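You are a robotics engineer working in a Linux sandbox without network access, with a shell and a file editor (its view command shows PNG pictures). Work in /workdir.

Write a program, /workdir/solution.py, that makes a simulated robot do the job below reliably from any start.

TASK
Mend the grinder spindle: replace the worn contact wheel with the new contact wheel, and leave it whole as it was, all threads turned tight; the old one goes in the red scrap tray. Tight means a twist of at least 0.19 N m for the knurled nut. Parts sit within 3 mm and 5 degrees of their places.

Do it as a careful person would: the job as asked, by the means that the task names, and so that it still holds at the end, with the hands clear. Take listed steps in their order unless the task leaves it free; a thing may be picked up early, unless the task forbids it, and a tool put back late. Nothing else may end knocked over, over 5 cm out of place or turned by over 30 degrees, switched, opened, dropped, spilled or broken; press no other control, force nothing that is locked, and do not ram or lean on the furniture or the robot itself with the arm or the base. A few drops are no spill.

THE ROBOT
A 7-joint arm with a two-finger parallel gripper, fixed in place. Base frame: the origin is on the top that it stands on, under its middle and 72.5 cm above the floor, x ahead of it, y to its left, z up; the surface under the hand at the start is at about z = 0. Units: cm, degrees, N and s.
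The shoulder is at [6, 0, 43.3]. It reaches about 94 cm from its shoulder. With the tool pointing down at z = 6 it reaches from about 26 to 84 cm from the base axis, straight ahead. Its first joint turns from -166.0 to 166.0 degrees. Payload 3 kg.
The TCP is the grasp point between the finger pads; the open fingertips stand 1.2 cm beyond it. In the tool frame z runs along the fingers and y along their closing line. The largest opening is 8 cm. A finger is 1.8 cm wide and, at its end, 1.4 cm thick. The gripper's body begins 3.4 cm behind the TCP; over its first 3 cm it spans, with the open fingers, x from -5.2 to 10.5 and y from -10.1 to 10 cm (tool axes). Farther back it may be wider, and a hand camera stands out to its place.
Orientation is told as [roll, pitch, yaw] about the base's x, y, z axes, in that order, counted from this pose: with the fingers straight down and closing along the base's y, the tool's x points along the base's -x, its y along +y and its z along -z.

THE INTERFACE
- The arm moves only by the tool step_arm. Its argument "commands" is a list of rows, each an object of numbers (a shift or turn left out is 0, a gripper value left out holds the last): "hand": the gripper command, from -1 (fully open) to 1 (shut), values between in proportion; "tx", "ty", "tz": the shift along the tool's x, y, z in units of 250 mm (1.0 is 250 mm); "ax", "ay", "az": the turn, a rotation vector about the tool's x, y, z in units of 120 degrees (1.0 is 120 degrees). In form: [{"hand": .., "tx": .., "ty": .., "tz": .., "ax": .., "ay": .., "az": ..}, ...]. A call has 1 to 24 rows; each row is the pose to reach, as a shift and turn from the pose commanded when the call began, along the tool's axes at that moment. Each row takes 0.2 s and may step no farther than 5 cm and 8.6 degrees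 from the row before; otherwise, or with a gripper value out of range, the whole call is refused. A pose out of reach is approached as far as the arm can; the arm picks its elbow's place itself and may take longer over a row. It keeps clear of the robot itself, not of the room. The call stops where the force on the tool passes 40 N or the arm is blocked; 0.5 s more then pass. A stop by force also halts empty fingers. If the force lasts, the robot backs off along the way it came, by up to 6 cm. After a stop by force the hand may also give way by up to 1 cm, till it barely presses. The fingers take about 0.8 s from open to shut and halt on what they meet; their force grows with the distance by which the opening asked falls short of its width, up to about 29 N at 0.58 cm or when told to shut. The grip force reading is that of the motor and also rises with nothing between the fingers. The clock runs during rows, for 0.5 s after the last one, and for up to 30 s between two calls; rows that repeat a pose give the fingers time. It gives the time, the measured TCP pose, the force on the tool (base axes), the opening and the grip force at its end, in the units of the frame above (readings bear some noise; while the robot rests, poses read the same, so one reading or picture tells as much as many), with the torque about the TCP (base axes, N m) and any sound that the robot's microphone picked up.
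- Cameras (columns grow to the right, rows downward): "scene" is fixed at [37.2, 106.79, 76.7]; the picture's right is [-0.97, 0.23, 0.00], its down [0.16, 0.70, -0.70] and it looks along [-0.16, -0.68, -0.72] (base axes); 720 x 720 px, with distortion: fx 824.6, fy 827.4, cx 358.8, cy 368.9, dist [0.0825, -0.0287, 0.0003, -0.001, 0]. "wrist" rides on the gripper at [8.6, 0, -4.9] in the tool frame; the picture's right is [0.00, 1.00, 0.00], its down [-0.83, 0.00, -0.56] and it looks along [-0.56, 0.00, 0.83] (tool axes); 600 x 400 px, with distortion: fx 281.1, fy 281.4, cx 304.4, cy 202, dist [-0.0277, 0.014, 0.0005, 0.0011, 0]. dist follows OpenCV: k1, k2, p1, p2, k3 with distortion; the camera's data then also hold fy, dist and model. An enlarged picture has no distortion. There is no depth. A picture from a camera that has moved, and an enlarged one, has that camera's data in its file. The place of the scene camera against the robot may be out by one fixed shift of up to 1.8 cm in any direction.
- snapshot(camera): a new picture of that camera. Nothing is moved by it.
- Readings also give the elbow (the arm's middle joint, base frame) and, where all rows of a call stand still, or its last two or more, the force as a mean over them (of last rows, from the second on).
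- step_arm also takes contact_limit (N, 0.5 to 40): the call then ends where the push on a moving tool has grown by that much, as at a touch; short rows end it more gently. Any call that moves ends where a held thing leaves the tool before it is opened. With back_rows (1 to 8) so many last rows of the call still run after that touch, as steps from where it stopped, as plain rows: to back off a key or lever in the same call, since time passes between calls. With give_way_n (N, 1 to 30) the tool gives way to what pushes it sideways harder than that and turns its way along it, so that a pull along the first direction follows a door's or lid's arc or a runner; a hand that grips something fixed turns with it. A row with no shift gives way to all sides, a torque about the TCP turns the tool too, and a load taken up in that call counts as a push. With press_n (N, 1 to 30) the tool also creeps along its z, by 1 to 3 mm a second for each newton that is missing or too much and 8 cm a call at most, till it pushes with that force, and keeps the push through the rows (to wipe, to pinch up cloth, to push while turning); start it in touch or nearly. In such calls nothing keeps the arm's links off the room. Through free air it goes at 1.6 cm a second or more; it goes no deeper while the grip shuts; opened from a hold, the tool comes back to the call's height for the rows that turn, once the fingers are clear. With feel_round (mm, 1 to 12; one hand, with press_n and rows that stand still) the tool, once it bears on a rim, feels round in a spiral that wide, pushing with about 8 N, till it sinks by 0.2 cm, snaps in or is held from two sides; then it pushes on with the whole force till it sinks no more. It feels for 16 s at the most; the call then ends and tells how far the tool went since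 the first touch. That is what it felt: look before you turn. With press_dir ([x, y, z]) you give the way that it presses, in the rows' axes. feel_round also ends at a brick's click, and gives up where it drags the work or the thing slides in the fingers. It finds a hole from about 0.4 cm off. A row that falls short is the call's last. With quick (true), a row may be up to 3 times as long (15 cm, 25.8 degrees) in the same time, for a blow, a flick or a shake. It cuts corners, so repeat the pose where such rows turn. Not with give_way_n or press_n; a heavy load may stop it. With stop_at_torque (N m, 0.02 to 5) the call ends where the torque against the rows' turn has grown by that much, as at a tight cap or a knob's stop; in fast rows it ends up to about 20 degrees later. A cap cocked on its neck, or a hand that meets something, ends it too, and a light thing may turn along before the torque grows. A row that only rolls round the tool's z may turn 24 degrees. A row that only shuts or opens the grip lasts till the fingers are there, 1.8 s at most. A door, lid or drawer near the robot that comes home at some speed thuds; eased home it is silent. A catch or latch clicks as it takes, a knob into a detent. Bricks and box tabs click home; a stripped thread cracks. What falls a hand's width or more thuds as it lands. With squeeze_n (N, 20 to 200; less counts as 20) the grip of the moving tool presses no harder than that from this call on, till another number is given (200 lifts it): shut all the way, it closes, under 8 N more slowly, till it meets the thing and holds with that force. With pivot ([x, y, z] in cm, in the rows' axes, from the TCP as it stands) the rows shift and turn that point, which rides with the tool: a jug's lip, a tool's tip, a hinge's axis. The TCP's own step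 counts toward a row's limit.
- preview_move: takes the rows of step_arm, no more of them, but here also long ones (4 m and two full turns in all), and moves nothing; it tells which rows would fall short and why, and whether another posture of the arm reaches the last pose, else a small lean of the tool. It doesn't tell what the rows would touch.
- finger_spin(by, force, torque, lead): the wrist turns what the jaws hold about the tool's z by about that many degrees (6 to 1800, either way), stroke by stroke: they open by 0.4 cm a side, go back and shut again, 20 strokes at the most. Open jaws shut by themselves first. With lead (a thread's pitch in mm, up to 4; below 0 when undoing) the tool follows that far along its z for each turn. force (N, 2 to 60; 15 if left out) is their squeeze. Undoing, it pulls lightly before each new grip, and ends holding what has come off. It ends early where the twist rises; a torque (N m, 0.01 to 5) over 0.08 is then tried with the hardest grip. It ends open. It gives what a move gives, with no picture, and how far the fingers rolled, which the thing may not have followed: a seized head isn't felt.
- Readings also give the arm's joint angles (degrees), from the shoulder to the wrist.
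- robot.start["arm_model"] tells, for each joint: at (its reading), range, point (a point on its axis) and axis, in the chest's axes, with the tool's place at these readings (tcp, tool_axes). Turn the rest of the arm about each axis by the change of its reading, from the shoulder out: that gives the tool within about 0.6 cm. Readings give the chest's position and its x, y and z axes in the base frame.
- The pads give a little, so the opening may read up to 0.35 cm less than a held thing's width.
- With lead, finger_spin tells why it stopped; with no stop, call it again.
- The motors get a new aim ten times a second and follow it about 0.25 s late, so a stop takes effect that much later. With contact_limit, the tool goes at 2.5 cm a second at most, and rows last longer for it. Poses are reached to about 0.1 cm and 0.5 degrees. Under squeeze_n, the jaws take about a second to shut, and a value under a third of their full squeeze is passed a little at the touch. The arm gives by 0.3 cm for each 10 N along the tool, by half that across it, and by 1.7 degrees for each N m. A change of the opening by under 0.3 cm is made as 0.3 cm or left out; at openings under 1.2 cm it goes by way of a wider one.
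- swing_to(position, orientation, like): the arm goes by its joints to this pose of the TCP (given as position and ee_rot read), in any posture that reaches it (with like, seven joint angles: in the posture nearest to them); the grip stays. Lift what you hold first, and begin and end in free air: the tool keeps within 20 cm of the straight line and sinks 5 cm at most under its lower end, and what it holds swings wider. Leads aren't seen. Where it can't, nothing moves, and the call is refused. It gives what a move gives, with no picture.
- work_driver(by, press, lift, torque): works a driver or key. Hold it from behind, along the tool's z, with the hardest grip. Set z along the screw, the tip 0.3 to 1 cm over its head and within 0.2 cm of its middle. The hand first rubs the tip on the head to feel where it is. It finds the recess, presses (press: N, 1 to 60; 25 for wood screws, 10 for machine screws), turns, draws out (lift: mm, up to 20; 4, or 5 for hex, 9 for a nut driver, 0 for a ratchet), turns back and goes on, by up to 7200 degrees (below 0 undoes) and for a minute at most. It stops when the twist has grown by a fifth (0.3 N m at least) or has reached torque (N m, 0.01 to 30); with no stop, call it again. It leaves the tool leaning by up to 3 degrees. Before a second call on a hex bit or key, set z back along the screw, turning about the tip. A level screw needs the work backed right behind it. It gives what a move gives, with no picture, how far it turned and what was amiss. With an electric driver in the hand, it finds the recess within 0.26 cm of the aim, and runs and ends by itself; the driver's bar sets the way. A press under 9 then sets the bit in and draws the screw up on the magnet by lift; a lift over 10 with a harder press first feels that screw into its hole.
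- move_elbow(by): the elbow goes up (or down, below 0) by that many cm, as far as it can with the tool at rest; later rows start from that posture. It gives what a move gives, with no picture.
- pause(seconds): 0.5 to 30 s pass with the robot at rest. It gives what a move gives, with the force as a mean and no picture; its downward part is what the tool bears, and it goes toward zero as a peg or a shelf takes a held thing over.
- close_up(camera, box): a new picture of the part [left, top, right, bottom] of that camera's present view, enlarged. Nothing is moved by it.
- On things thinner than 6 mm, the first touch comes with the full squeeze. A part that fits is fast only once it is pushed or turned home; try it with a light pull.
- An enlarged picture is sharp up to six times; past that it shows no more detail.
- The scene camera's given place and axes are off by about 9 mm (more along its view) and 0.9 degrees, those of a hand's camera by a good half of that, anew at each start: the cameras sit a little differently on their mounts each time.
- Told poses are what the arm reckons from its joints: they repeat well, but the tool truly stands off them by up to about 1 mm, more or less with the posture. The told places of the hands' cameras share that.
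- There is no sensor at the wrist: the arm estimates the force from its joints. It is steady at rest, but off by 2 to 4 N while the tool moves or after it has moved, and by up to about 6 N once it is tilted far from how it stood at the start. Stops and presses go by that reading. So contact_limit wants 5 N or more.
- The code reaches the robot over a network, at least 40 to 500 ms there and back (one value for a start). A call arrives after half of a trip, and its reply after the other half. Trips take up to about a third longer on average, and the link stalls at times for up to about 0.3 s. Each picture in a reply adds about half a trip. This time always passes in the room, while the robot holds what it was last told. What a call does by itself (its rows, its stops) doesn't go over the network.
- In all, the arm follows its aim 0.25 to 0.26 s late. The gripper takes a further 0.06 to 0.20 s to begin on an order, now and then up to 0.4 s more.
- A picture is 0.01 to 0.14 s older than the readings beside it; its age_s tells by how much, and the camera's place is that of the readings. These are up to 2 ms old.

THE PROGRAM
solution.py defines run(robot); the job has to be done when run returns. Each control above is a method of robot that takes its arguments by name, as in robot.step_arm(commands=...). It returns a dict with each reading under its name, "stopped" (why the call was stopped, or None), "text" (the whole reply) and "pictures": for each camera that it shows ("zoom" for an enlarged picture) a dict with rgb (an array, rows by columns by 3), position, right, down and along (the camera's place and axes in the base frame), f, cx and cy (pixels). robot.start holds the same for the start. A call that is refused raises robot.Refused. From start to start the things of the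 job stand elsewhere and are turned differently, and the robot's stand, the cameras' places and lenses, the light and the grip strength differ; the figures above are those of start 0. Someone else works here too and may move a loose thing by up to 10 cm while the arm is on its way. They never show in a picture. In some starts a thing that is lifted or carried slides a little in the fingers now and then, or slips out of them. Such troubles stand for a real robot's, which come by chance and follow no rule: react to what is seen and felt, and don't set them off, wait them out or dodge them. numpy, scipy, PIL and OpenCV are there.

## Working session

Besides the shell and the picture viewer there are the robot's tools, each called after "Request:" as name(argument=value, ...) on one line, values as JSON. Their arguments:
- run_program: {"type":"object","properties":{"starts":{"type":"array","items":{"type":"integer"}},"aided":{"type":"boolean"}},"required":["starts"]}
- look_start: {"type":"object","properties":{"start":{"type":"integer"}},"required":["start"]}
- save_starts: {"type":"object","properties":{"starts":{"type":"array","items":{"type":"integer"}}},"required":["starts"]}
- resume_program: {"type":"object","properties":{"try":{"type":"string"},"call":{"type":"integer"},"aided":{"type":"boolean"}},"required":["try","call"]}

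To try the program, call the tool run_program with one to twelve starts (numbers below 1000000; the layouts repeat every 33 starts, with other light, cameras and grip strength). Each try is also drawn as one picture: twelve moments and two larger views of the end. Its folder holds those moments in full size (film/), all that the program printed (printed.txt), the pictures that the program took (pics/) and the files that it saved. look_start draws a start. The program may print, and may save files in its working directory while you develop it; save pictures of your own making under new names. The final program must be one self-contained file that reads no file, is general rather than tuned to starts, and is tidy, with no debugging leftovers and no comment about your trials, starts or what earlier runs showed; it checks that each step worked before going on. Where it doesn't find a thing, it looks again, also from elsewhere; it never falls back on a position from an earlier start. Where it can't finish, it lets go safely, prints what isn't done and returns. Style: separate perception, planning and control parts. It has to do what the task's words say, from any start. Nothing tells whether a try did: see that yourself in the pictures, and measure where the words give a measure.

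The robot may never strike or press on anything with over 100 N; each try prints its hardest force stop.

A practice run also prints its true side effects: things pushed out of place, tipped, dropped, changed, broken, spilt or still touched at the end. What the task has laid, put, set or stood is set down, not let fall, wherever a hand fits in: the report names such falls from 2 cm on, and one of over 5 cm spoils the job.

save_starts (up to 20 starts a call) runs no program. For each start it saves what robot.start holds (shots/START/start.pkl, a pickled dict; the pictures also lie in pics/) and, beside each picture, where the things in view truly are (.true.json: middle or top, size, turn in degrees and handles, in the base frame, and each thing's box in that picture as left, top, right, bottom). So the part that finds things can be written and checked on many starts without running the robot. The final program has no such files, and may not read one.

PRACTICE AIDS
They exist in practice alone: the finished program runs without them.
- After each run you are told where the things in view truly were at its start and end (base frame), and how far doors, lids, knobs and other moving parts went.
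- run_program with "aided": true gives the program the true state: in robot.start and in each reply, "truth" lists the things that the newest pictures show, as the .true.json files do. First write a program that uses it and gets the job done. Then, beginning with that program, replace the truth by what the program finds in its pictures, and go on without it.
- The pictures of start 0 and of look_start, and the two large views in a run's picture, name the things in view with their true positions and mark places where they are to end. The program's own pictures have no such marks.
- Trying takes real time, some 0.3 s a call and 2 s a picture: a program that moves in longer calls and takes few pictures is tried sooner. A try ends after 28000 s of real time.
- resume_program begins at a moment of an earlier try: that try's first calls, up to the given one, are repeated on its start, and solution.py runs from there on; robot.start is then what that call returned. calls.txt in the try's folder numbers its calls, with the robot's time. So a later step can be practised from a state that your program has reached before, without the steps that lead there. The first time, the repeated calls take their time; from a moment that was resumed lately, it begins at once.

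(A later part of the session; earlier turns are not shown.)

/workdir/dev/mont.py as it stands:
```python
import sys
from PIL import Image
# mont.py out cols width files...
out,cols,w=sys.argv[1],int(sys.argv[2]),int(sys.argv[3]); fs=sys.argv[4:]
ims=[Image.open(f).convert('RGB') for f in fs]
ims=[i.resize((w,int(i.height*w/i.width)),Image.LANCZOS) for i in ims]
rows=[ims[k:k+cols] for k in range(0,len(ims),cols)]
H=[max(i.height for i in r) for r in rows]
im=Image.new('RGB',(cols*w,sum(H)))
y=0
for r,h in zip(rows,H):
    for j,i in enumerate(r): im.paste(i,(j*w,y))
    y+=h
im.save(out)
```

Request:
resume_program(try="007_start1", call=28, aided=true)

```text
start 1: the program ran to its end; ended at 323 s after 71 calls; force stops 1, the hardest at 40 N; side effects: none; picture: runs/010_start1/film.png
truly, at the start (base frame, cm): new contact wheel middle [3.4, 36.9, 2.0], turned -129.0 degrees; clamp flange middle [20.4, 43.3, 8.0], turned -135.0 degrees; spacer sleeve middle [20.4, 43.3, 9.3], turned -135.0 degrees; knurled nut middle [20.4, 43.3, 10.9], turned -135.0 degrees; thread cap middle [20.4, 43.3, 13.1], turned -135.0 degrees; worn contact wheel middle [20.4, 43.3, 5.4], turned -135.0 degrees; red scrap tray top [43.7, 62.4, 0.4], turned -135.0 degrees; leaflet middle [35.2, 19.9, 13.3], turned -126.0 degrees
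truly, at the end (base frame, cm): new contact wheel middle [3.4, 36.9, 2.0], turned -129.0 degrees; clamp flange middle [20.4, 43.2, 8.0], turned -134.0 degrees; spacer sleeve middle [20.4, 43.2, 9.3], turned -134.0 degrees; knurled nut middle [16.7, 46.1, 6.7], turned 102.0 degrees; thread cap middle [6.0, 52.0, 1.0], turned -135.0 degrees; worn contact wheel middle [20.4, 43.3, 5.4], turned -135.0 degrees; red scrap tray top [43.7, 62.4, 0.4], turned -135.0 degrees
start 230.4 [20.38, 43.27, 12.84] [-0.1, -0.3, -55.4] F [0.3, -0.7, -2.1] w 4.03 36.0 
   T ('knurled nut', [20.3, 43.3, 16.6], 1, 110.0)
[-6.1, 79.0, 79.3, 132.9, -89.1, 75.0, -208.5]
nut 236.2 [17.88, 46.79, 9.42] [-0.5, -0.2, -25.7] F [0.6, -1.5, 3.3] w 4.06 35.8 stopped in row 4: the force on the tool passed its limit at 40 N (the readings are from after the stop); the commanded pose is now the measured one
   T ('knurled nut', [17.9, 47.0, 7.9], 43, 142.0)
sl 246.3 [18.83, 45.93, 10.41] [0.1, -0.2, -26.6] F [0.2, -0.3, 0.3] w 0.0 0.1 
   T ('spacer sleeve', [20.4, 43.2, 9.3], 0, -134.0)
   T ('spacer sleeve', [20.4, 43.2, 9.3], 0, -134.0)
fl 259.0 [17.16, 55.22, 18.03] [0.1, -0.3, -27.3] F [0.3, -0.9, 0.6] w 0.03 0.0 
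   T ('clamp flange', [20.4, 43.2, 8.0], 0, -134.0)
fl 266.2 [14.45, 61.78, 21.34] [0.4, -0.6, -28.2] F [0.3, -0.1, 0.8] w 0.03 0.1 
   T ('clamp flange', [20.4, 43.2, 8.0], 0, -134.0)
hub 278.4 [0.54, 42.01, 26.31] [0.4, -0.6, -28.2] F [0.0, -1.0, 0.7] w 6.05 0.1 
grip 279.9 [0.54, 42.01, 26.31] [0.4, -0.6, -28.2] F [0.0, -1.0, 0.8] w 0.0 26.0 
up 286.2 [-6.87, 45.97, 34.56] [0.4, -0.6, -28.2] F [0.8, -1.4, -0.5] w 0.0 25.9 
   T ('worn contact wheel', [20.4, 43.3, 5.4], 0, -135.0)
tray 290.5 [3.76, 25.32, 53.96] [-44.6, 18.6, 16.6] F [0.5, -0.4, 1.0] w 0.0 25.7 
   T ('worn contact wheel', [20.4, 43.3, 5.4], 0, -135.0)
[13.5, 88.1, 123.1, 124.2, -13.4, 132.7, -208.1]
tray 292.3 [9.05, 22.51, 47.98] [-45.0, 18.3, 16.4] F [0.9, -1.5, 2.4] w 0.0 25.8 
tray 293.5 [9.35, 22.32, 47.83] [-45.1, 17.8, 15.9] F [1.0, -1.1, 2.2] w 0.0 25.6 
   T ('worn contact wheel', [20.4, 43.3, 5.4], 0, -135.0)
hub 305.6 [-5.63, 56.56, 24.27] [-19.6, 1.7, -10.4] F [0.0, -0.2, 1.1] w 5.96 0.0 
grip 307.1 [-5.63, 56.56, 24.27] [-19.6, 1.7, -10.3] F [-0.1, -0.2, 1.4] w 0.0 28.7 
up 309.5 [-15.26, 62.07, 34.67] [-19.9, 1.8, -10.4] F [0.9, -2.2, 0.1] w 0.0 28.2 
   T ('new contact wheel', [3.4, 36.9, 2.0], 0, -129.0)
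over 312.3 [-15.55, 45.89, 42.84] [5.5, -1.5, -34.6] F [0.1, -1.7, 0.8] w 0.0 27.7 
   T ('new contact wheel', [3.4, 36.9, 2.0], 0, -129.0)
on 320.1 [-7.75, 41.45, 34.43] [5.4, -1.5, -34.5] F [0.0, -1.6, 0.9] w 0.0 28.0 
   T ('new contact wheel', [3.4, 36.9, 2.0], 0, -129.0)
   T ('new contact wheel', [3.4, 36.9, 2.0], 0, -129.0)
```

```bash
cd /workdir/runs/010*; head -9 printed.txt | cut -c1-260;  python3 /workdir/dev/mont.py /tmp/a.png 3 500 w0.png w1.png w2.png n0.png n1.png n2.png w3.png b0.png b1.png
```

```text
start 230.4 [20.38, 43.27, 12.84] [-0.1, -0.3, -55.4] F [0.3, -0.7, -2.1] w 4.03 36.0 
   T ('knurled nut', [20.3, 43.3, 16.6], 1, 110.0)
[-6.1, 79.0, 79.3, 132.9, -89.1, 75.0, -208.5]
nut 236.2 [17.88, 46.79, 9.42] [-0.5, -0.2, -25.7] F [0.6, -1.5, 3.3] w 4.06 35.8 stopped in row 4: the force on the tool passed its limit at 40 N (the readings are from after the stop); the commanded pose is now the measured one
   T ('knurled nut', [17.9, 47.0, 7.9], 43, 142.0)
sl 246.3 [18.83, 45.93, 10.41] [0.1, -0.2, -26.6] F [0.2, -0.3, 0.3] w 0.0 0.1 
   T ('spacer sleeve', [20.4, 43.2, 9.3], 0, -134.0)
   T ('spacer sleeve', [20.4, 43.2, 9.3], 0, -134.0)
fl 259.0 [17.16, 55.22, 18.03] [0.1, -0.3, -27.3] F [0.3, -0.9, 0.6] w 0.03 0.0 
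```

View /tmp/a.png

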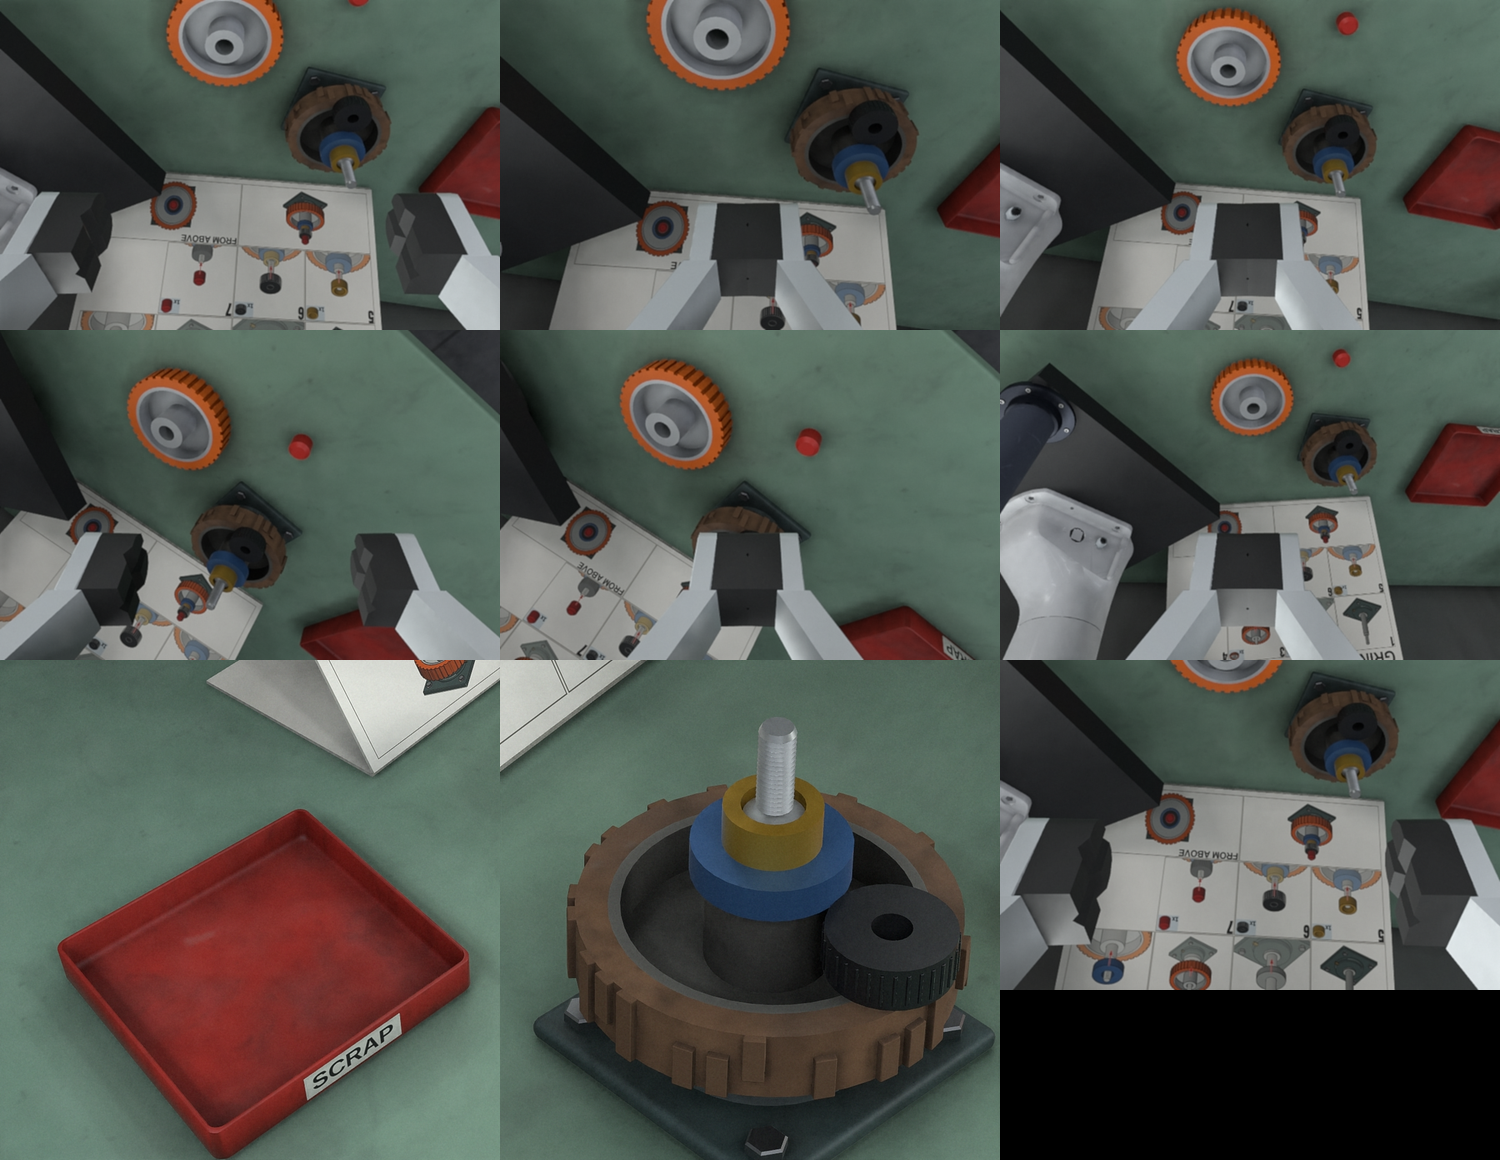

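```bash
cd /workdir
cat > dev/motion.py <<'EOF'
import numpy as np, cv2, pickle
from typing import NamedTuple
from scipy.spatial.transform import Rotation

TOOL_DOWN = np.diag([-1.0, 1.0, -1.0])
class Trouble(Exception): pass
def wrap(a): return (a + 180.0) % 360.0 - 180.0
def bearing(xy): return float(np.degrees(np.arctan2(xy[1], xy[0] - 6.0)))
def tool_axes(yaw, lean):
    return Rotation.from_euler("z", yaw, degrees=True).as_matrix() @ TOOL_DOWN @ Rotation.from_euler("y", lean, degrees=True).as_matrix()

class Arm:
    def __init__(self, robot):
        self.robot = robot
        self.reading = robot.start
        self.anchor()
    @property
    def position(self): return np.array(self.reading["position"], float)
    @property
    def axes(self): return Rotation.from_euler("xyz", self.reading["ee_rot"], degrees=True).as_matrix() @ TOOL_DOWN
    @property
    def width(self): return self.reading["gripper_width"]
    def anchor(self):
        self.aim, self.aim_axes = self.position, self.axes
        x, y, z = self.aim_axes.T
        unwound = bearing(self.aim) - self.reading["joint angles"][6]
        self.yaw = unwound + wrap(np.degrees(np.arctan2(-y[0], y[1])) - unwound)
        self.lean = float(np.degrees(np.arctan2(x[2], -z[2])))
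    def rows(self, poses):
        rows = []
        for point, axes in poses:
            shift = self.aim_axes.T @ (point - self.aim) / 25.0
            turn = Rotation.from_matrix(self.aim_axes.T @ axes).as_rotvec(degrees=True) / 120.0
            rows.append(dict(zip(("tx", "ty", "tz", "ax", "ay", "az"), map(float, (*shift, *turn)))))
        return rows
    def move(self, point, yaw=None, lean=None, step=3.5, turn=7.5, **guards):
        goal = np.array([*point, self.yaw if yaw is None else yaw, self.lean if lean is None else lean], float)
        begin = np.array([*self.aim, self.yaw, self.lean])
        change = goal - begin
        count = int(max(1, np.ceil(np.linalg.norm(change[:3]) / step), np.ceil(np.linalg.norm(change[3:]) / turn)))
        way = [begin + change * (k + 1) / count for k in range(count)]
        for first in range(0, count, 20):
            poses = [(w[:3], tool_axes(*w[3:])) for w in way[first:first + 20]]
            self.reading = self.robot.step_arm(commands=self.rows(poses), **guards)
            if self.reading["stopped"] or np.linalg.norm(self.position - poses[-1][0]) > 1.0:
                self.anchor()
                return False
            self.aim, self.aim_axes = poses[-1]
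            self.yaw, self.lean = way[first:first + 20][-1][3:]
        return True
    def go(self, *a, **k):
        if not self.move(*a, **k): raise Trouble("move failed %s %s" % (a, self.reading["text"]))
        return self.reading
    def grip(self, width, **k):
        self.reading = self.robot.step_arm(commands=[{"hand": float(np.clip(1 - width / 4, -1, 1))}], **k)
        return self.reading
    def spin(self, **k):
        self.reading = self.robot.finger_spin(**k); self.anchor(); return self.reading
    def raise_elbow(self):
        self.reading = self.robot.move_elbow(by=15); return self.reading

def truth(r,name):
    for t in r['truth']:
        if t['name']==name: return t
def B(tag,r): print(tag,r['clock'],r['position'],r['ee_rot'],'F',r['contact_force'],'w',r['gripper_width'],r['grip_force'],r['stopped'] or '')
def brief(r): return ' | '.join(l for l in r['text'].split('\n') if not l.startswith(('chest','elbow','joints allow')))
_n=[0]
def rec(a,tag,box=None):
    r=a.robot.snapshot(camera='wrist') if box is None else a.robot.close_up(camera='wrist',box=box)
    pic=list(r['pictures'].values())[0]
    _n[0]+=1
    pickle.dump(dict(pic=pic,reading={k:v for k,v in a.reading.items() if k!='pictures'},truth=r.get('truth')),open(f'v{_n[0]:02d}_{tag}.pkl','wb'))
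    cv2.imwrite(f'v{_n[0]:02d}_{tag}.png',pic['rgb'][...,::-1])
    return r
def T(r,n):
    t=truth(r,n); print('   T',t and (n,t['centre'],t['tilt'],t['yaw'])); return t
EOF
cat dev/motion.py > solution.py; cat >> solution.py <<'EOF'
HAND=[150,200,450,400]; MID=[150,100,450,300]; WIDE=[90,120,510,400]
def run(robot):
    a=Arm(robot); a.reading=robot.pause(seconds=.5); a.anchor(); print(a.yaw,a.lean)
    c=np.array([20.37,43.28]); yaw=bearing(c)
    a.go([*c,17],step=1); a.go([*c,17],yaw); print(a.reading['joint angles']); print(brief(a.raise_elbow()))
    T(rec(a,'nuthand',HAND),'knurled nut')
    P={'cap':[6,52],'nut':[11,57],'sleeve':[16,62],'flange':[-2,52]}
    a.go([*P['nut'],17]); a.go([*P['nut'],1.35]); a.grip(7); a.go([*P['nut'],17])
    a.go([*c,17]); rec(a,'sleeve',MID); a.grip(6); a.go([*c,10.6],step=2)
    a.move([*c,9.6],step=.1,contact_limit=5); B('palm',a.reading); a.anchor(); z=max(a.position[2]+.2,10.0)
    a.go([*c,z]); B('sl',a.grip(0,squeeze_n=200))
    a.go([*c,17],step=1); T(rec(a,'sleevehand',HAND),'spacer sleeve')
    a.go([*P['sleeve'],17]); a.go([*P['sleeve'],z-8.6+.05]); a.grip(7); a.go([*P['sleeve'],18])
    a.go([*c,17],yaw,45); rec(a,'flange',HAND); a.go([*c,8.95],step=2)
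    B('fl',a.grip(0)); a.go([*c,17],step=1); T(rec(a,'flangehand',HAND),'clamp flange')
    a.go([*P['flange'],17]); a.go([*P['flange'],3]); a.move([*P['flange'],1.3],step=.3,contact_limit=6); B('fl',a.reading); a.grip(7.5); a.go([*P['flange'],18])
    a.go([*c,17]); T(rec(a,'old',WIDE),'clamp flange'); a.grip(6)
    a.move([*c,6.7],step=.5,contact_limit=8); B('hub',a.reading)
    B('grip',a.grip(0)); rec(a,'oldgrip',WIDE)
    a.go([*c,18.5],step=.5,contact_limit=15); B('up',a.reading); T(rec(a,'oldhand',WIDE),'worn contact wheel')
    t=[43.7,62.4]
    a.go([*t,18.5],bearing(t)+80,step=2,turn=5); print(a.reading['joint angles']);T(rec(a,'tray'),'worn contact wheel')
    a.go([*t,5.5],step=2); a.move([*t,3.2],step=.3,contact_limit=7); B('tray',a.reading)
    a.grip(6); a.go([*t,20]); T(rec(a,'oldtray'),'worn contact wheel')
    a.go([*c,20],yaw); rec(a,'bare',HAND)
    n=[3.4,36.9]
    a.go([*n,20],100); a.go([*n,10]); rec(a,'new',WIDE)
    pic=robot.close_up(camera='scene',box=[335,345,465,495])['pictures']['zoom']; cv2.imwrite('bare.png',pic['rgb'][...,::-1])
    a.move([*n,3.3],step=.5,contact_limit=8); B('hub',a.reading)
    B('grip',a.grip(0)); rec(a,'newgrip',WIDE)
    a.go([*n,18.5],step=2); a.go([*c,18.5],yaw,step=2,turn=5); T(rec(a,'newhand',WIDE),'new contact wheel')
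    a.move([*c,6.4],step=.4,contact_limit=8); B('on',a.reading); T(rec(a,'newon',WIDE),'new contact wheel')
    a.grip(6); a.go([*c,18]); T(rec(a,'newdone',WIDE),'new contact wheel')
EOF
```

```text
(no output)
```

Request:
resume_program(try="007_start1", call=28, aided=true)

```text
start 1: the program crashed; ended at 262 s after 21 calls; force stops 1, the hardest at 40 N; side effects: spindle spacer is still touched; picture: runs/011_start1/film.png
truly, at the start (base frame, cm): new contact wheel middle [3.4, 36.9, 2.0], turned -129.0 degrees; clamp flange middle [20.4, 43.3, 8.0], turned -135.0 degrees; spacer sleeve middle [20.4, 43.3, 9.3], turned -135.0 degrees; knurled nut middle [20.4, 43.3, 10.9], turned -135.0 degrees; thread cap middle [20.4, 43.3, 13.1], turned -135.0 degrees; worn contact wheel middle [20.4, 43.3, 5.4], turned -135.0 degrees; red scrap tray top [43.7, 62.4, 0.4], turned -135.0 degrees; leaflet middle [35.2, 19.9, 13.3], turned -126.0 degrees
truly, at the end (base frame, cm): new contact wheel middle [3.4, 36.9, 2.0], turned -129.0 degrees; clamp flange middle [20.4, 43.3, 8.0], turned -135.0 degrees; spacer sleeve middle [15.9, 62.0, 0.7], turned -135.0 degrees; knurled nut middle [10.9, 56.9, 0.8], turned -123.0 degrees; thread cap middle [6.0, 52.0, 1.0], turned -135.0 degrees; worn contact wheel middle [20.4, 43.3, 5.4], turned -135.0 degrees; red scrap tray top [43.7, 62.4, 0.4], turned -135.0 degrees; red scrap tray middle [43.7, 62.4, 1.5], turned -135.0 degrees
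304.5994764030852 -0.30000045691835836
[44.3, 17.7, 23.8, 144.6, -20.5, 20.3, 14.2]
clock: 240.8 | position: [20.34, 43.24, 17.03] | ee_rot: [0.3, -0.5, 71.7] | contact_force: [0.7, -1.0, -1.9] | wrist_torque: [0.09, -0.18, 0.1] | gripper_width: 4.03 | grip_force: 35.6 | joint angles: [44.3, 17.7, 23.6, 144.9, -20.5, 19.4, 14.7] | out of reach, approached as far as the arm can: row 1
   T ('knurled nut', [20.3, 43.2, 16.6], 1, -123.0)
palm 254.1 [20.36, 43.25, 9.63] [0.1, -0.3, 71.6] F [0.3, -0.7, 1.6] w 6.05 0.0 
sl 256.2 [20.35, 43.31, 10.02] [0.0, -0.3, 71.6] F [1.2, -1.0, 0.6] w 3.11 36.2 
   T ('spacer sleeve', [20.4, 43.3, 16.3], 0, -135.0)
Traceback (most recent call last):
  File "solution.py", line 89, in run
    a.go([*P['sleeve'],17]); a.go([*P['sleeve'],z-8.6+.05]); a.grip(7); a.go([*P['sleeve'],18])
                             ~~~~^^^^^^^^^^^^^^^^^^^^^^^^^^
  File "solution.py", line 52, in go
    if not self.move(*a, **k): raise Trouble("move failed %s %s" % (a, self.reading["text"]))
                               ^^^^^^^^^^^^^^^^^^^^^^^^^^^^^^^^^^^^^^^^^^^^^^^^^^^^^^^^^^^^^^
<run_path>.Trouble: move failed ([16, 62, 1.4500000000000004],) clock: 262.2
position: [15.94, 62.03, 1.43]
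ee_rot: [0.0, -0.1, 71.6]
contact_force: [-0.2, -0.8, 1.1]
wrist_torque: [0.19, -0.15, 0.05]
gripper_width: 3.11
grip_force: 36.3
joint angles: [65.6, 58.3, 14.4, 98.5, -28.1, 26.7, 27.2]
elbow: [17.02, 29.1, 53.1]
joints allow a turn about the tool's z of: [140.0, -250.0]
chest position: [-0.0, -0.01, 43.29]
chest axes: [[1.0, 0.0, 0.0], [0.0, 1.0, 0.0], [0.0, 0.0, 1.0]]
stops so far: 1, the hardest at 40 N
stopped in row 5: the force on the tool passed its limit at 40 N (the readings are from after the stop); the commanded pose is now the measured one
```

```bash
cd /workdir/runs/011*; head -6 printed.txt | cut -c1-330;  python3 /workdir/dev/mont.py /tmp/a.png 4 400 v*.png bare.png
```

```text
304.5994764030852 -0.30000045691835836
[44.3, 17.7, 23.8, 144.6, -20.5, 20.3, 14.2]
clock: 240.8 | position: [20.34, 43.24, 17.03] | ee_rot: [0.3, -0.5, 71.7] | contact_force: [0.7, -1.0, -1.9] | wrist_torque: [0.09, -0.18, 0.1] | gripper_width: 4.03 | grip_force: 35.6 | joint angles: [44.3, 17.7, 23.6, 144.9, -20.5, 19.4, 14.7] | out of reach, approached as far as the arm can: row 1
   T ('knurled nut', [20.3, 43.2, 16.6], 1, -123.0)
palm 254.1 [20.36, 43.25, 9.63] [0.1, -0.3, 71.6] F [0.3, -0.7, 1.6] w 6.05 0.0 
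sl 256.2 [20.35, 43.31, 10.02] [0.0, -0.3, 71.6] F [1.2, -1.0, 0.6] w 3.11 36.2 Traceback (most recent call last):
  File "/workdir/dev/mont.py", line 5, in <module>
    ims=[Image.open(f).convert('RGB') for f in fs]
         ~~~~~~~~~~^^^
    fp = builtins.open(filename, "rb")
FileNotFoundError: [Errno 2] No such file or directory: 'bare.png'
```

View /tmp/a.png

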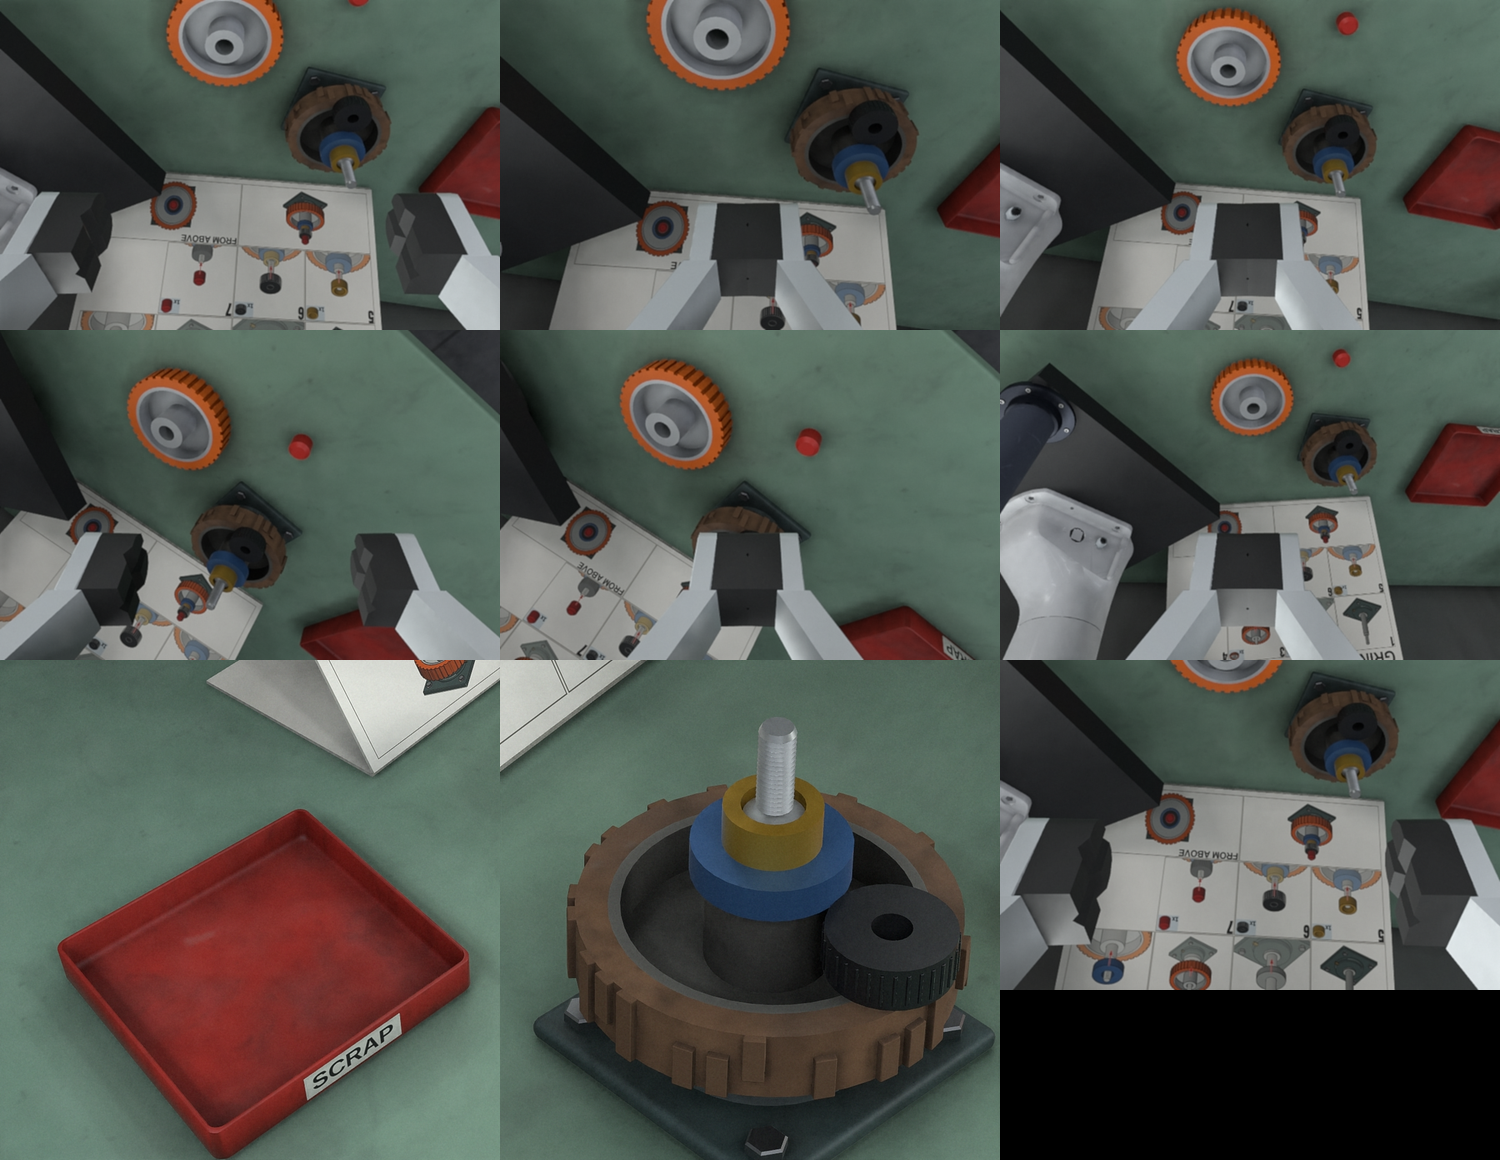

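```bash
cd /workdir; python3 - <<'EOF'
s=open('dev/motion.py').read()
s=s.replace("""        way = [begin + change * (k + 1) / count for k in range(count)]
""","""        shares = np.ones(count) if guards or count == 1 else np.r_[0.5, np.ones(count - 1), 0.5, 0.2]
        way = [begin + change * share for share in np.cumsum(shares) / shares.sum()]
        count = len(way)
""")
s=s.replace("self.reading = self.robot.move_elbow(by=15); return","self.reading = self.robot.move_elbow(by=15); self.anchor(); return")
open('dev/motion.py','w').write(s)
t=open('solution.py').read(); t=t[t.index('HAND=['):]
t=t.replace("a.go([*c,17],yaw); print(a.reading['joint angles']); print(brief(a.raise_elbow()))","a.go([*c,17],yaw,0)")
t=t.replace("a.go([*P['nut'],1.35])","a.go([*P['nut'],2]); a.go([*P['nut'],1.35],step=.3)")
t=t.replace("a.go([*P['sleeve'],z-8.6+.05])","a.go([*P['sleeve'],2]); a.go([*P['sleeve'],z-8.6+.05],step=.3)")
t=t.replace("a.go([*c,10.6],step=2)","a.go([*c,10.2],step=2); a.grip(7.5)").replace("a.move([*c,9.6],step=.1","a.move([*c,9.0],step=.1").replace("a.anchor(); z=max(a.position[2]+.2,10.0)","a.anchor(); z=10.0").replace("a.go([*c,z]);","a.go([*c,z],yaw,0);")
t=t.replace("a.go([*P['flange'],18])","a.go([*P['flange'],18],yaw,45)")
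open('solution.py','w').write(s+t)
EOF
```

```text
(no output)
```

Request:
resume_program(try="007_start1", call=28, aided=true)

```text
start 1: the program ran to its end; ended at 350 s after 71 calls; force stops 0; side effects: none; picture: runs/012_start1/film.png
truly, at the start (base frame, cm): new contact wheel middle [3.4, 36.9, 2.0], turned -129.0 degrees; clamp flange middle [20.4, 43.3, 8.0], turned -135.0 degrees; spacer sleeve middle [20.4, 43.3, 9.3], turned -135.0 degrees; knurled nut middle [20.4, 43.3, 10.9], turned -135.0 degrees; thread cap middle [20.4, 43.3, 13.1], turned -135.0 degrees; worn contact wheel middle [20.4, 43.3, 5.4], turned -135.0 degrees; red scrap tray top [43.7, 62.4, 0.4], turned -135.0 degrees; leaflet middle [35.2, 19.9, 13.3], turned -126.0 degrees
truly, at the end (base frame, cm): new contact wheel middle [20.4, 43.3, 5.4], turned -157.0 degrees; clamp flange middle [-2.0, 52.0, 0.6], turned -135.0 degrees; spacer sleeve middle [15.9, 62.0, 0.7], turned -130.0 degrees; knurled nut middle [11.0, 56.9, 0.8], turned -123.0 degrees; thread cap middle [6.0, 52.0, 1.0], turned -135.0 degrees; worn contact wheel middle [43.6, 62.3, 2.4], turned -68.0 degrees; red scrap tray top [43.7, 62.4, 0.4], turned -135.0 degrees; leaflet middle [35.2, 19.9, 13.3], turned -126.0 degrees; red scrap tray middle [43.7, 62.4, 1.5], turned -135.0 degrees
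304.5994764030852 -0.30000045691835836
   T ('knurled nut', [20.4, 43.2, 16.6], 0, -123.0)
palm 258.3 [20.33, 43.24, 9.64] [0.1, 0.0, 71.7] F [1.2, -0.9, 0.0] w 7.53 0.0 stopped in row 10: the force on the tool changed by as much as was asked; the commanded pose now lies on the row's line, as far along as the tool got
sl 260.3 [20.43, 43.36, 10.01] [0.1, 0.0, 71.8] F [0.8, -1.2, 0.0] w 3.14 36.4 
   T ('spacer sleeve', [20.3, 43.2, 16.3], 0, -131.0)
fl 278.0 [20.38, 43.32, 9.0] [0.0, 45.0, 71.8] F [0.7, -1.1, 1.4] w 5.1 35.6 
   T ('clamp flange', [20.3, 43.2, 16.0], 0, -135.0)
fl 287.4 [-1.94, 52.06, 1.59] [0.0, 45.0, 71.8] F [1.6, -0.7, 1.9] w 5.1 36.0 stopped in row 6: the force on the tool changed by as much as was asked; the commanded pose now lies on the row's line, as far along as the tool got
   T ('clamp flange', [-2.0, 52.0, 0.6], 0, -135.0)
hub 299.6 [20.32, 43.27, 6.76] [0.0, 45.0, 71.4] F [1.5, -1.6, 1.1] w 6.02 0.1 
grip 301.2 [20.35, 43.25, 6.76] [0.3, 45.1, 71.6] F [2.4, -1.6, 0.9] w 4.17 36.4 
up 307.5 [20.29, 43.16, 18.5] [0.1, 45.1, 71.5] F [1.0, 0.3, -4.5] w 4.17 36.2 
   T ('worn contact wheel', [20.3, 43.2, 17.2], 0, -135.0)
[60.9, 64.2, 14.7, 58.1, -54.7, 85.1, -50.6]
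   T ('worn contact wheel', [43.6, 62.3, 17.2], 0, -68.0)
tray 316.9 [43.62, 62.28, 3.76] [0.3, 44.9, 139.0] F [-0.5, -1.8, 0.7] w 4.17 35.9 stopped in row 8: the force on the tool changed by as much as was asked; the commanded pose now lies on the row's line, as far along as the tool got
   T ('worn contact wheel', [43.6, 62.3, 2.4], 0, -68.0)
hub 331.0 [3.44, 36.91, 3.01] [-0.5, 44.9, 99.5] F [1.0, 0.6, 2.3] w 5.99 0.0 
grip 332.8 [3.43, 36.91, 3.02] [-0.5, 44.9, 99.5] F [1.0, 0.5, 2.5] w 4.12 36.3 
   T ('new contact wheel', [20.3, 43.3, 17.3], 0, -157.0)
on 346.3 [20.36, 43.31, 6.41] [-0.4, 44.9, 71.6] F [-0.4, -1.5, 3.2] w 4.12 36.2 
   T ('new contact wheel', [20.4, 43.3, 5.4], 0, -157.0)
   T ('new contact wheel', [20.4, 43.3, 5.4], 0, -157.0)
```

```bash
cd /workdir/runs/012*; head -6 printed.txt | cut -c1-330; rm /tmp/a.png; python3 /workdir/dev/mont.py /tmp/a.png 4 400 *.png
```

```text
304.5994764030852 -0.30000045691835836
   T ('knurled nut', [20.4, 43.2, 16.6], 0, -123.0)
palm 258.3 [20.33, 43.24, 9.64] [0.1, 0.0, 71.7] F [1.2, -0.9, 0.0] w 7.53 0.0 stopped in row 10: the force on the tool changed by as much as was asked; the commanded pose now lies on the row's line, as far along as the tool got
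sl 260.3 [20.43, 43.36, 10.01] [0.1, 0.0, 71.8] F [0.8, -1.2, 0.0] w 3.14 36.4 
   T ('spacer sleeve', [20.3, 43.2, 16.3], 0, -131.0)
fl 278.0 [20.38, 43.32, 9.0] [0.0, 45.0, 71.8] F [0.7, -1.1, 1.4] w 5.1 35.6 
```

View /tmp/a.png

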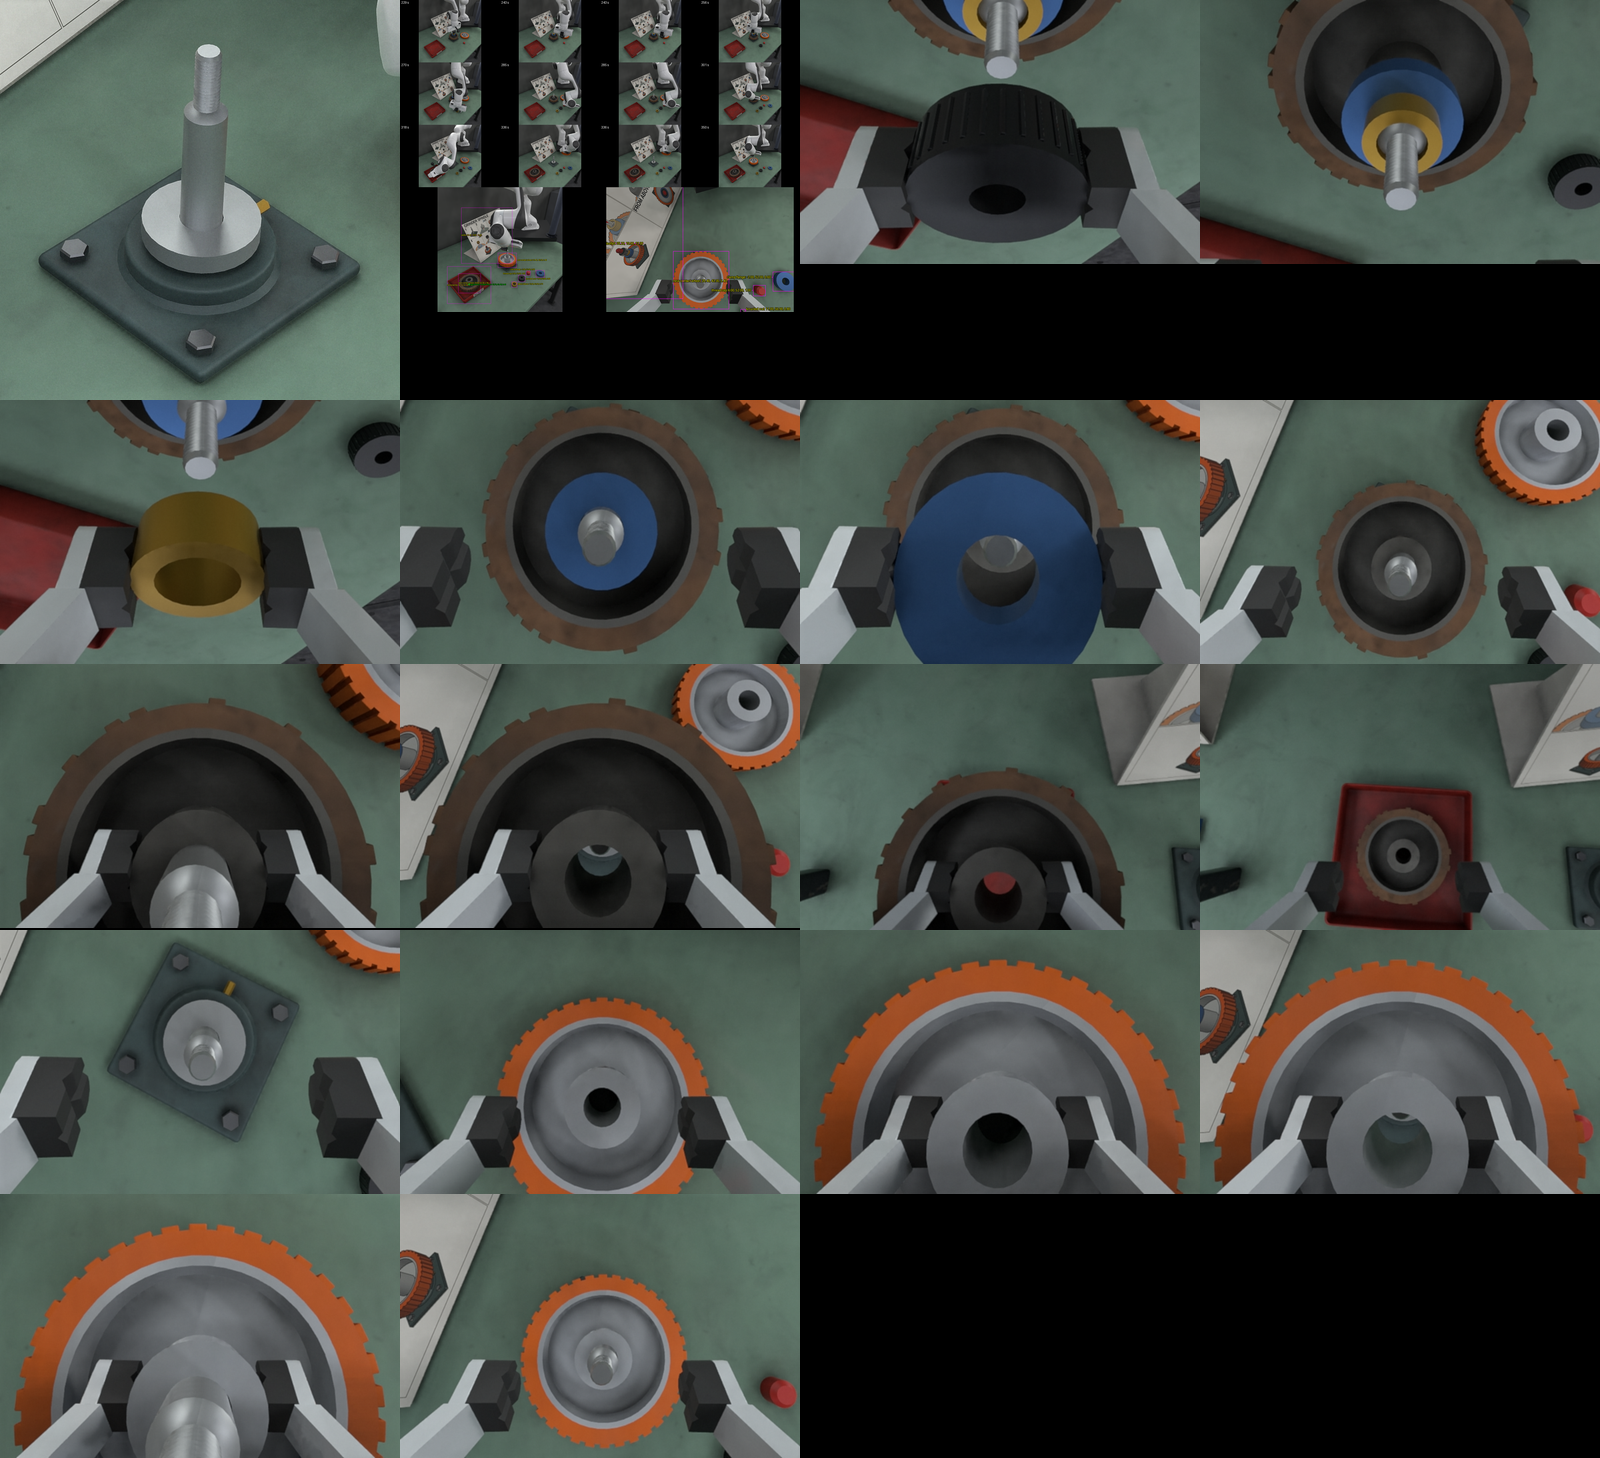

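```bash
cd /workdir; tail -1 runs/012*/calls.txt; cat >> dev/motion.py <<'EOF'
def settle(a,p,yaw,lean):
    for k in range(3):
        if np.linalg.norm(a.position-p)<.04: break
        a.anchor(); a.go(p,yaw,lean)
EOF
cat dev/motion.py > solution.py; cat >> solution.py <<'EOF'
HAND=[150,200,450,400]; MID=[150,100,450,300]; WIDE=[90,120,510,400]
def run(robot):
    a=Arm(robot); a.reading=robot.pause(seconds=.5); a.anchor(); print(a.yaw,a.lean)
    c=np.array([20.36,43.28]); yaw=bearing(c)
    P={'cap':[6,52],'nut':[11,56.95],'sleeve':[15.93,62],'flange':[-2,52]}
    def at(xy,z,lean,**k): a.go([*xy,z],yaw,lean,**k); settle(a,np.array([*xy,z]),yaw,lean)
    a.grip(7.5); at(P['flange'],18,45); at(P['flange'],7,45); rec(a,'flangetable',HAND); a.go([*P['flange'],1.65],step=1); a.grip(0)
    a.go([*P['flange'],17]); at(c,16,45); T(rec(a,'flangehand',HAND),'clamp flange'); a.move([*c,8.9],step=.4,contact_limit=7); B('on',a.reading)
    a.grip(7.5); a.go([*c,17]); T(rec(a,'flangeon',HAND),'clamp flange')
    at(P['sleeve'],17,0); at(P['sleeve'],6,0); rec(a,'sleevetable',MID); a.go([*P['sleeve'],1.4],step=1); a.grip(0)
    a.go([*P['sleeve'],17]); at(c,16,0); T(rec(a,'sleevehand',HAND),'spacer sleeve'); a.move([*c,9.9],step=.4,contact_limit=7); B('on',a.reading)
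    a.grip(7); a.go([*c,17]); T(rec(a,'sleeveon',MID),'spacer sleeve')
    at(P['nut'],17,0); at(P['nut'],6,0); rec(a,'nuttable',MID); a.go([*P['nut'],1.35],step=1); a.grip(0)
    a.go([*P['nut'],17]); at(c,16,0); T(rec(a,'nuthand',HAND),'knurled nut'); a.move([*c,11.5],step=.2,contact_limit=6); B('on',a.reading)
    T(rec(a,'nuton',HAND),'knurled nut')
    for k in range(5):
        r=a.spin(by=1080,lead=1.75,force=15,torque=.3); print(brief(r)); T(rec(a,'nutspin',HAND),'knurled nut')
        if r['stopped']: break
EOF
```

```text
99 349.9 s close_up
```

Request:
resume_program(try="012_start1", call=99, aided=true)

```text
start 1: the program ran to its end; ended at 598 s after 67 calls; force stops 0; side effects: none; picture: runs/013_start1/film.png
truly, at the start (base frame, cm): new contact wheel middle [3.4, 36.9, 2.0], turned -129.0 degrees; clamp flange middle [20.4, 43.3, 8.0], turned -135.0 degrees; spacer sleeve middle [20.4, 43.3, 9.3], turned -135.0 degrees; knurled nut middle [20.4, 43.3, 10.9], turned -135.0 degrees; thread cap middle [20.4, 43.3, 13.1], turned -135.0 degrees; worn contact wheel middle [20.4, 43.3, 5.4], turned -135.0 degrees; red scrap tray top [43.7, 62.4, 0.4], turned -135.0 degrees; leaflet middle [35.2, 19.9, 13.3], turned -126.0 degrees
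truly, at the end (base frame, cm): new contact wheel middle [20.4, 43.3, 5.4], turned -158.0 degrees; clamp flange middle [20.4, 43.3, 8.0], turned -135.0 degrees; spacer sleeve middle [20.3, 43.2, 9.3], turned -123.0 degrees; knurled nut middle [20.4, 43.3, 10.9], turned -124.0 degrees; thread cap middle [6.0, 52.0, 1.0], turned -135.0 degrees; worn contact wheel middle [43.6, 62.3, 2.4], turned -68.0 degrees; red scrap tray top [43.7, 62.4, 0.4], turned -135.0 degrees; leaflet middle [35.2, 19.9, 13.3], turned -126.0 degrees; red scrap tray middle [43.7, 62.4, 1.5], turned -135.0 degrees
71.41101938514106 44.700392679372186
   T ('clamp flange', [20.4, 43.2, 15.0], 0, -135.0)
on 376.1 [20.39, 43.27, 9.02] [0.0, 44.9, 71.4] F [0.9, -0.1, 2.3] w 5.1 36.1 
   T ('clamp flange', [20.4, 43.3, 8.0], 0, -135.0)
   T ('spacer sleeve', [20.3, 43.2, 15.2], 0, -123.0)
on 403.0 [20.39, 43.34, 10.08] [0.2, 0.1, 71.7] F [1.2, 0.0, 2.1] w 3.05 36.3 stopped in row 16: the force on the tool changed by as much as was asked; the commanded pose now lies on the row's line, as far along as the tool got
   T ('spacer sleeve', [20.3, 43.2, 9.3], 0, -123.0)
   T ('knurled nut', [20.4, 43.2, 15.0], 0, -123.0)
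on 429.2 [20.38, 43.33, 13.02] [0.1, -0.3, 71.7] F [-0.3, -0.5, -1.3] w 4.03 36.0 stopped in row 17: the force on the tool changed by as much as was asked; the commanded pose now lies on the row's line, as far along as the tool got
   T ('knurled nut', [20.4, 43.3, 11.9], 0, -123.0)
clock: 495.9 | position: [20.37, 43.32, 12.49] | ee_rot: [0.0, 0.4, -69.1] | contact_force: [0.8, -0.8, 1.3] | mean force: [0.78, -0.67, 1.22] | wrist_torque: [0.11, 0.01, 0.0] | gripper_width: 6.16 | grip_force: 0.0 | joint angles: [92.2, 25.4, -15.5, 142.3, 28.2, 14.5, 119.9] | fingers rolled: 1040.0 | strokes: 7
   T ('knurled nut', [20.4, 43.3, 11.4], 0, -84.0)
clock: 561.2 | position: [20.37, 43.36, 11.95] | ee_rot: [0.2, -0.5, -69.8] | contact_force: [0.0, -0.7, 0.5] | mean force: [-0.08, -0.56, 0.42] | wrist_torque: [0.12, 0.06, 0.08] | gripper_width: 6.16 | grip_force: 0.1 | joint angles: [94.9, 26.8, -17.6, 141.5, 29.8, 15.0, 119.9] | fingers rolled: 900.0 | strokes: 6
   T ('knurled nut', [20.4, 43.3, 11.0], 0, 95.0)
clock: 597.8 | position: [20.34, 43.27, 11.92] | ee_rot: [-0.2, -0.3, 131.0] | contact_force: [0.1, -0.8, 1.5] | mean force: [0.1, -0.88, 1.5] | wrist_torque: [0.1, -0.05, 0.14] | gripper_width: 6.16 | grip_force: 0.0 | joint angles: [47.0, 27.1, 18.4, 141.5, -33.7, 14.7, -34.7] | fingers rolled: 209.0 | strokes: 4 | stopped: the twist at the wrist rose to the torque asked for
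   T ('knurled nut', [20.4, 43.3, 10.9], 0, -124.0)
```

```bash
cd /workdir; tail -1 runs/013*/calls.txt; cat dev/motion.py > solution.py; cat >> solution.py <<'EOF'
HAND=[150,200,450,400]; MID=[150,100,450,300]; WIDE=[90,120,510,400]
def run(robot):
    a=Arm(robot); a.reading=robot.pause(seconds=.5); a.anchor(); print(a.yaw,a.lean)
    c=np.array([20.36,43.28]); yaw=bearing(c)
    def at(xy,z,lean,**k): a.go([*xy,z],yaw,lean,**k); settle(a,np.array([*xy,z]),yaw,lean)
    a.go([*c,17]); at(c,17,0); rec(a,'nutdone',MID)
    P=[6,52]
    at(P,17,0); at(P,6,0); rec(a,'captable',MID); a.go([*P,1.4],step=1); a.grip(0)
    a.go([*P,17]); at(c,16,0); T(rec(a,'caphand',HAND),'thread cap')
    for z in (14.3,14.0,13.8,13.6,13.5,13.4,13.3,13.2,13.1):
        a.move([*c,z],step=.3); B(f'cap {z}',a.reading)
    T(rec(a,'capon',HAND),'thread cap')
    a.grip(6); a.go([*c,17]); T(rec(a,'capdone',MID),'thread cap')
    a.go([*c,11.3],step=2)
    for tq in (.2,.3,.4,.5,.7,1.0,1.4):
        r=a.spin(by=90,lead=1.75,force=15,torque=tq); print(tq,brief(r)[200:]); T(robot.snapshot(camera='wrist'),'knurled nut')
EOF
```

```text
166 598.0 s close_up
```

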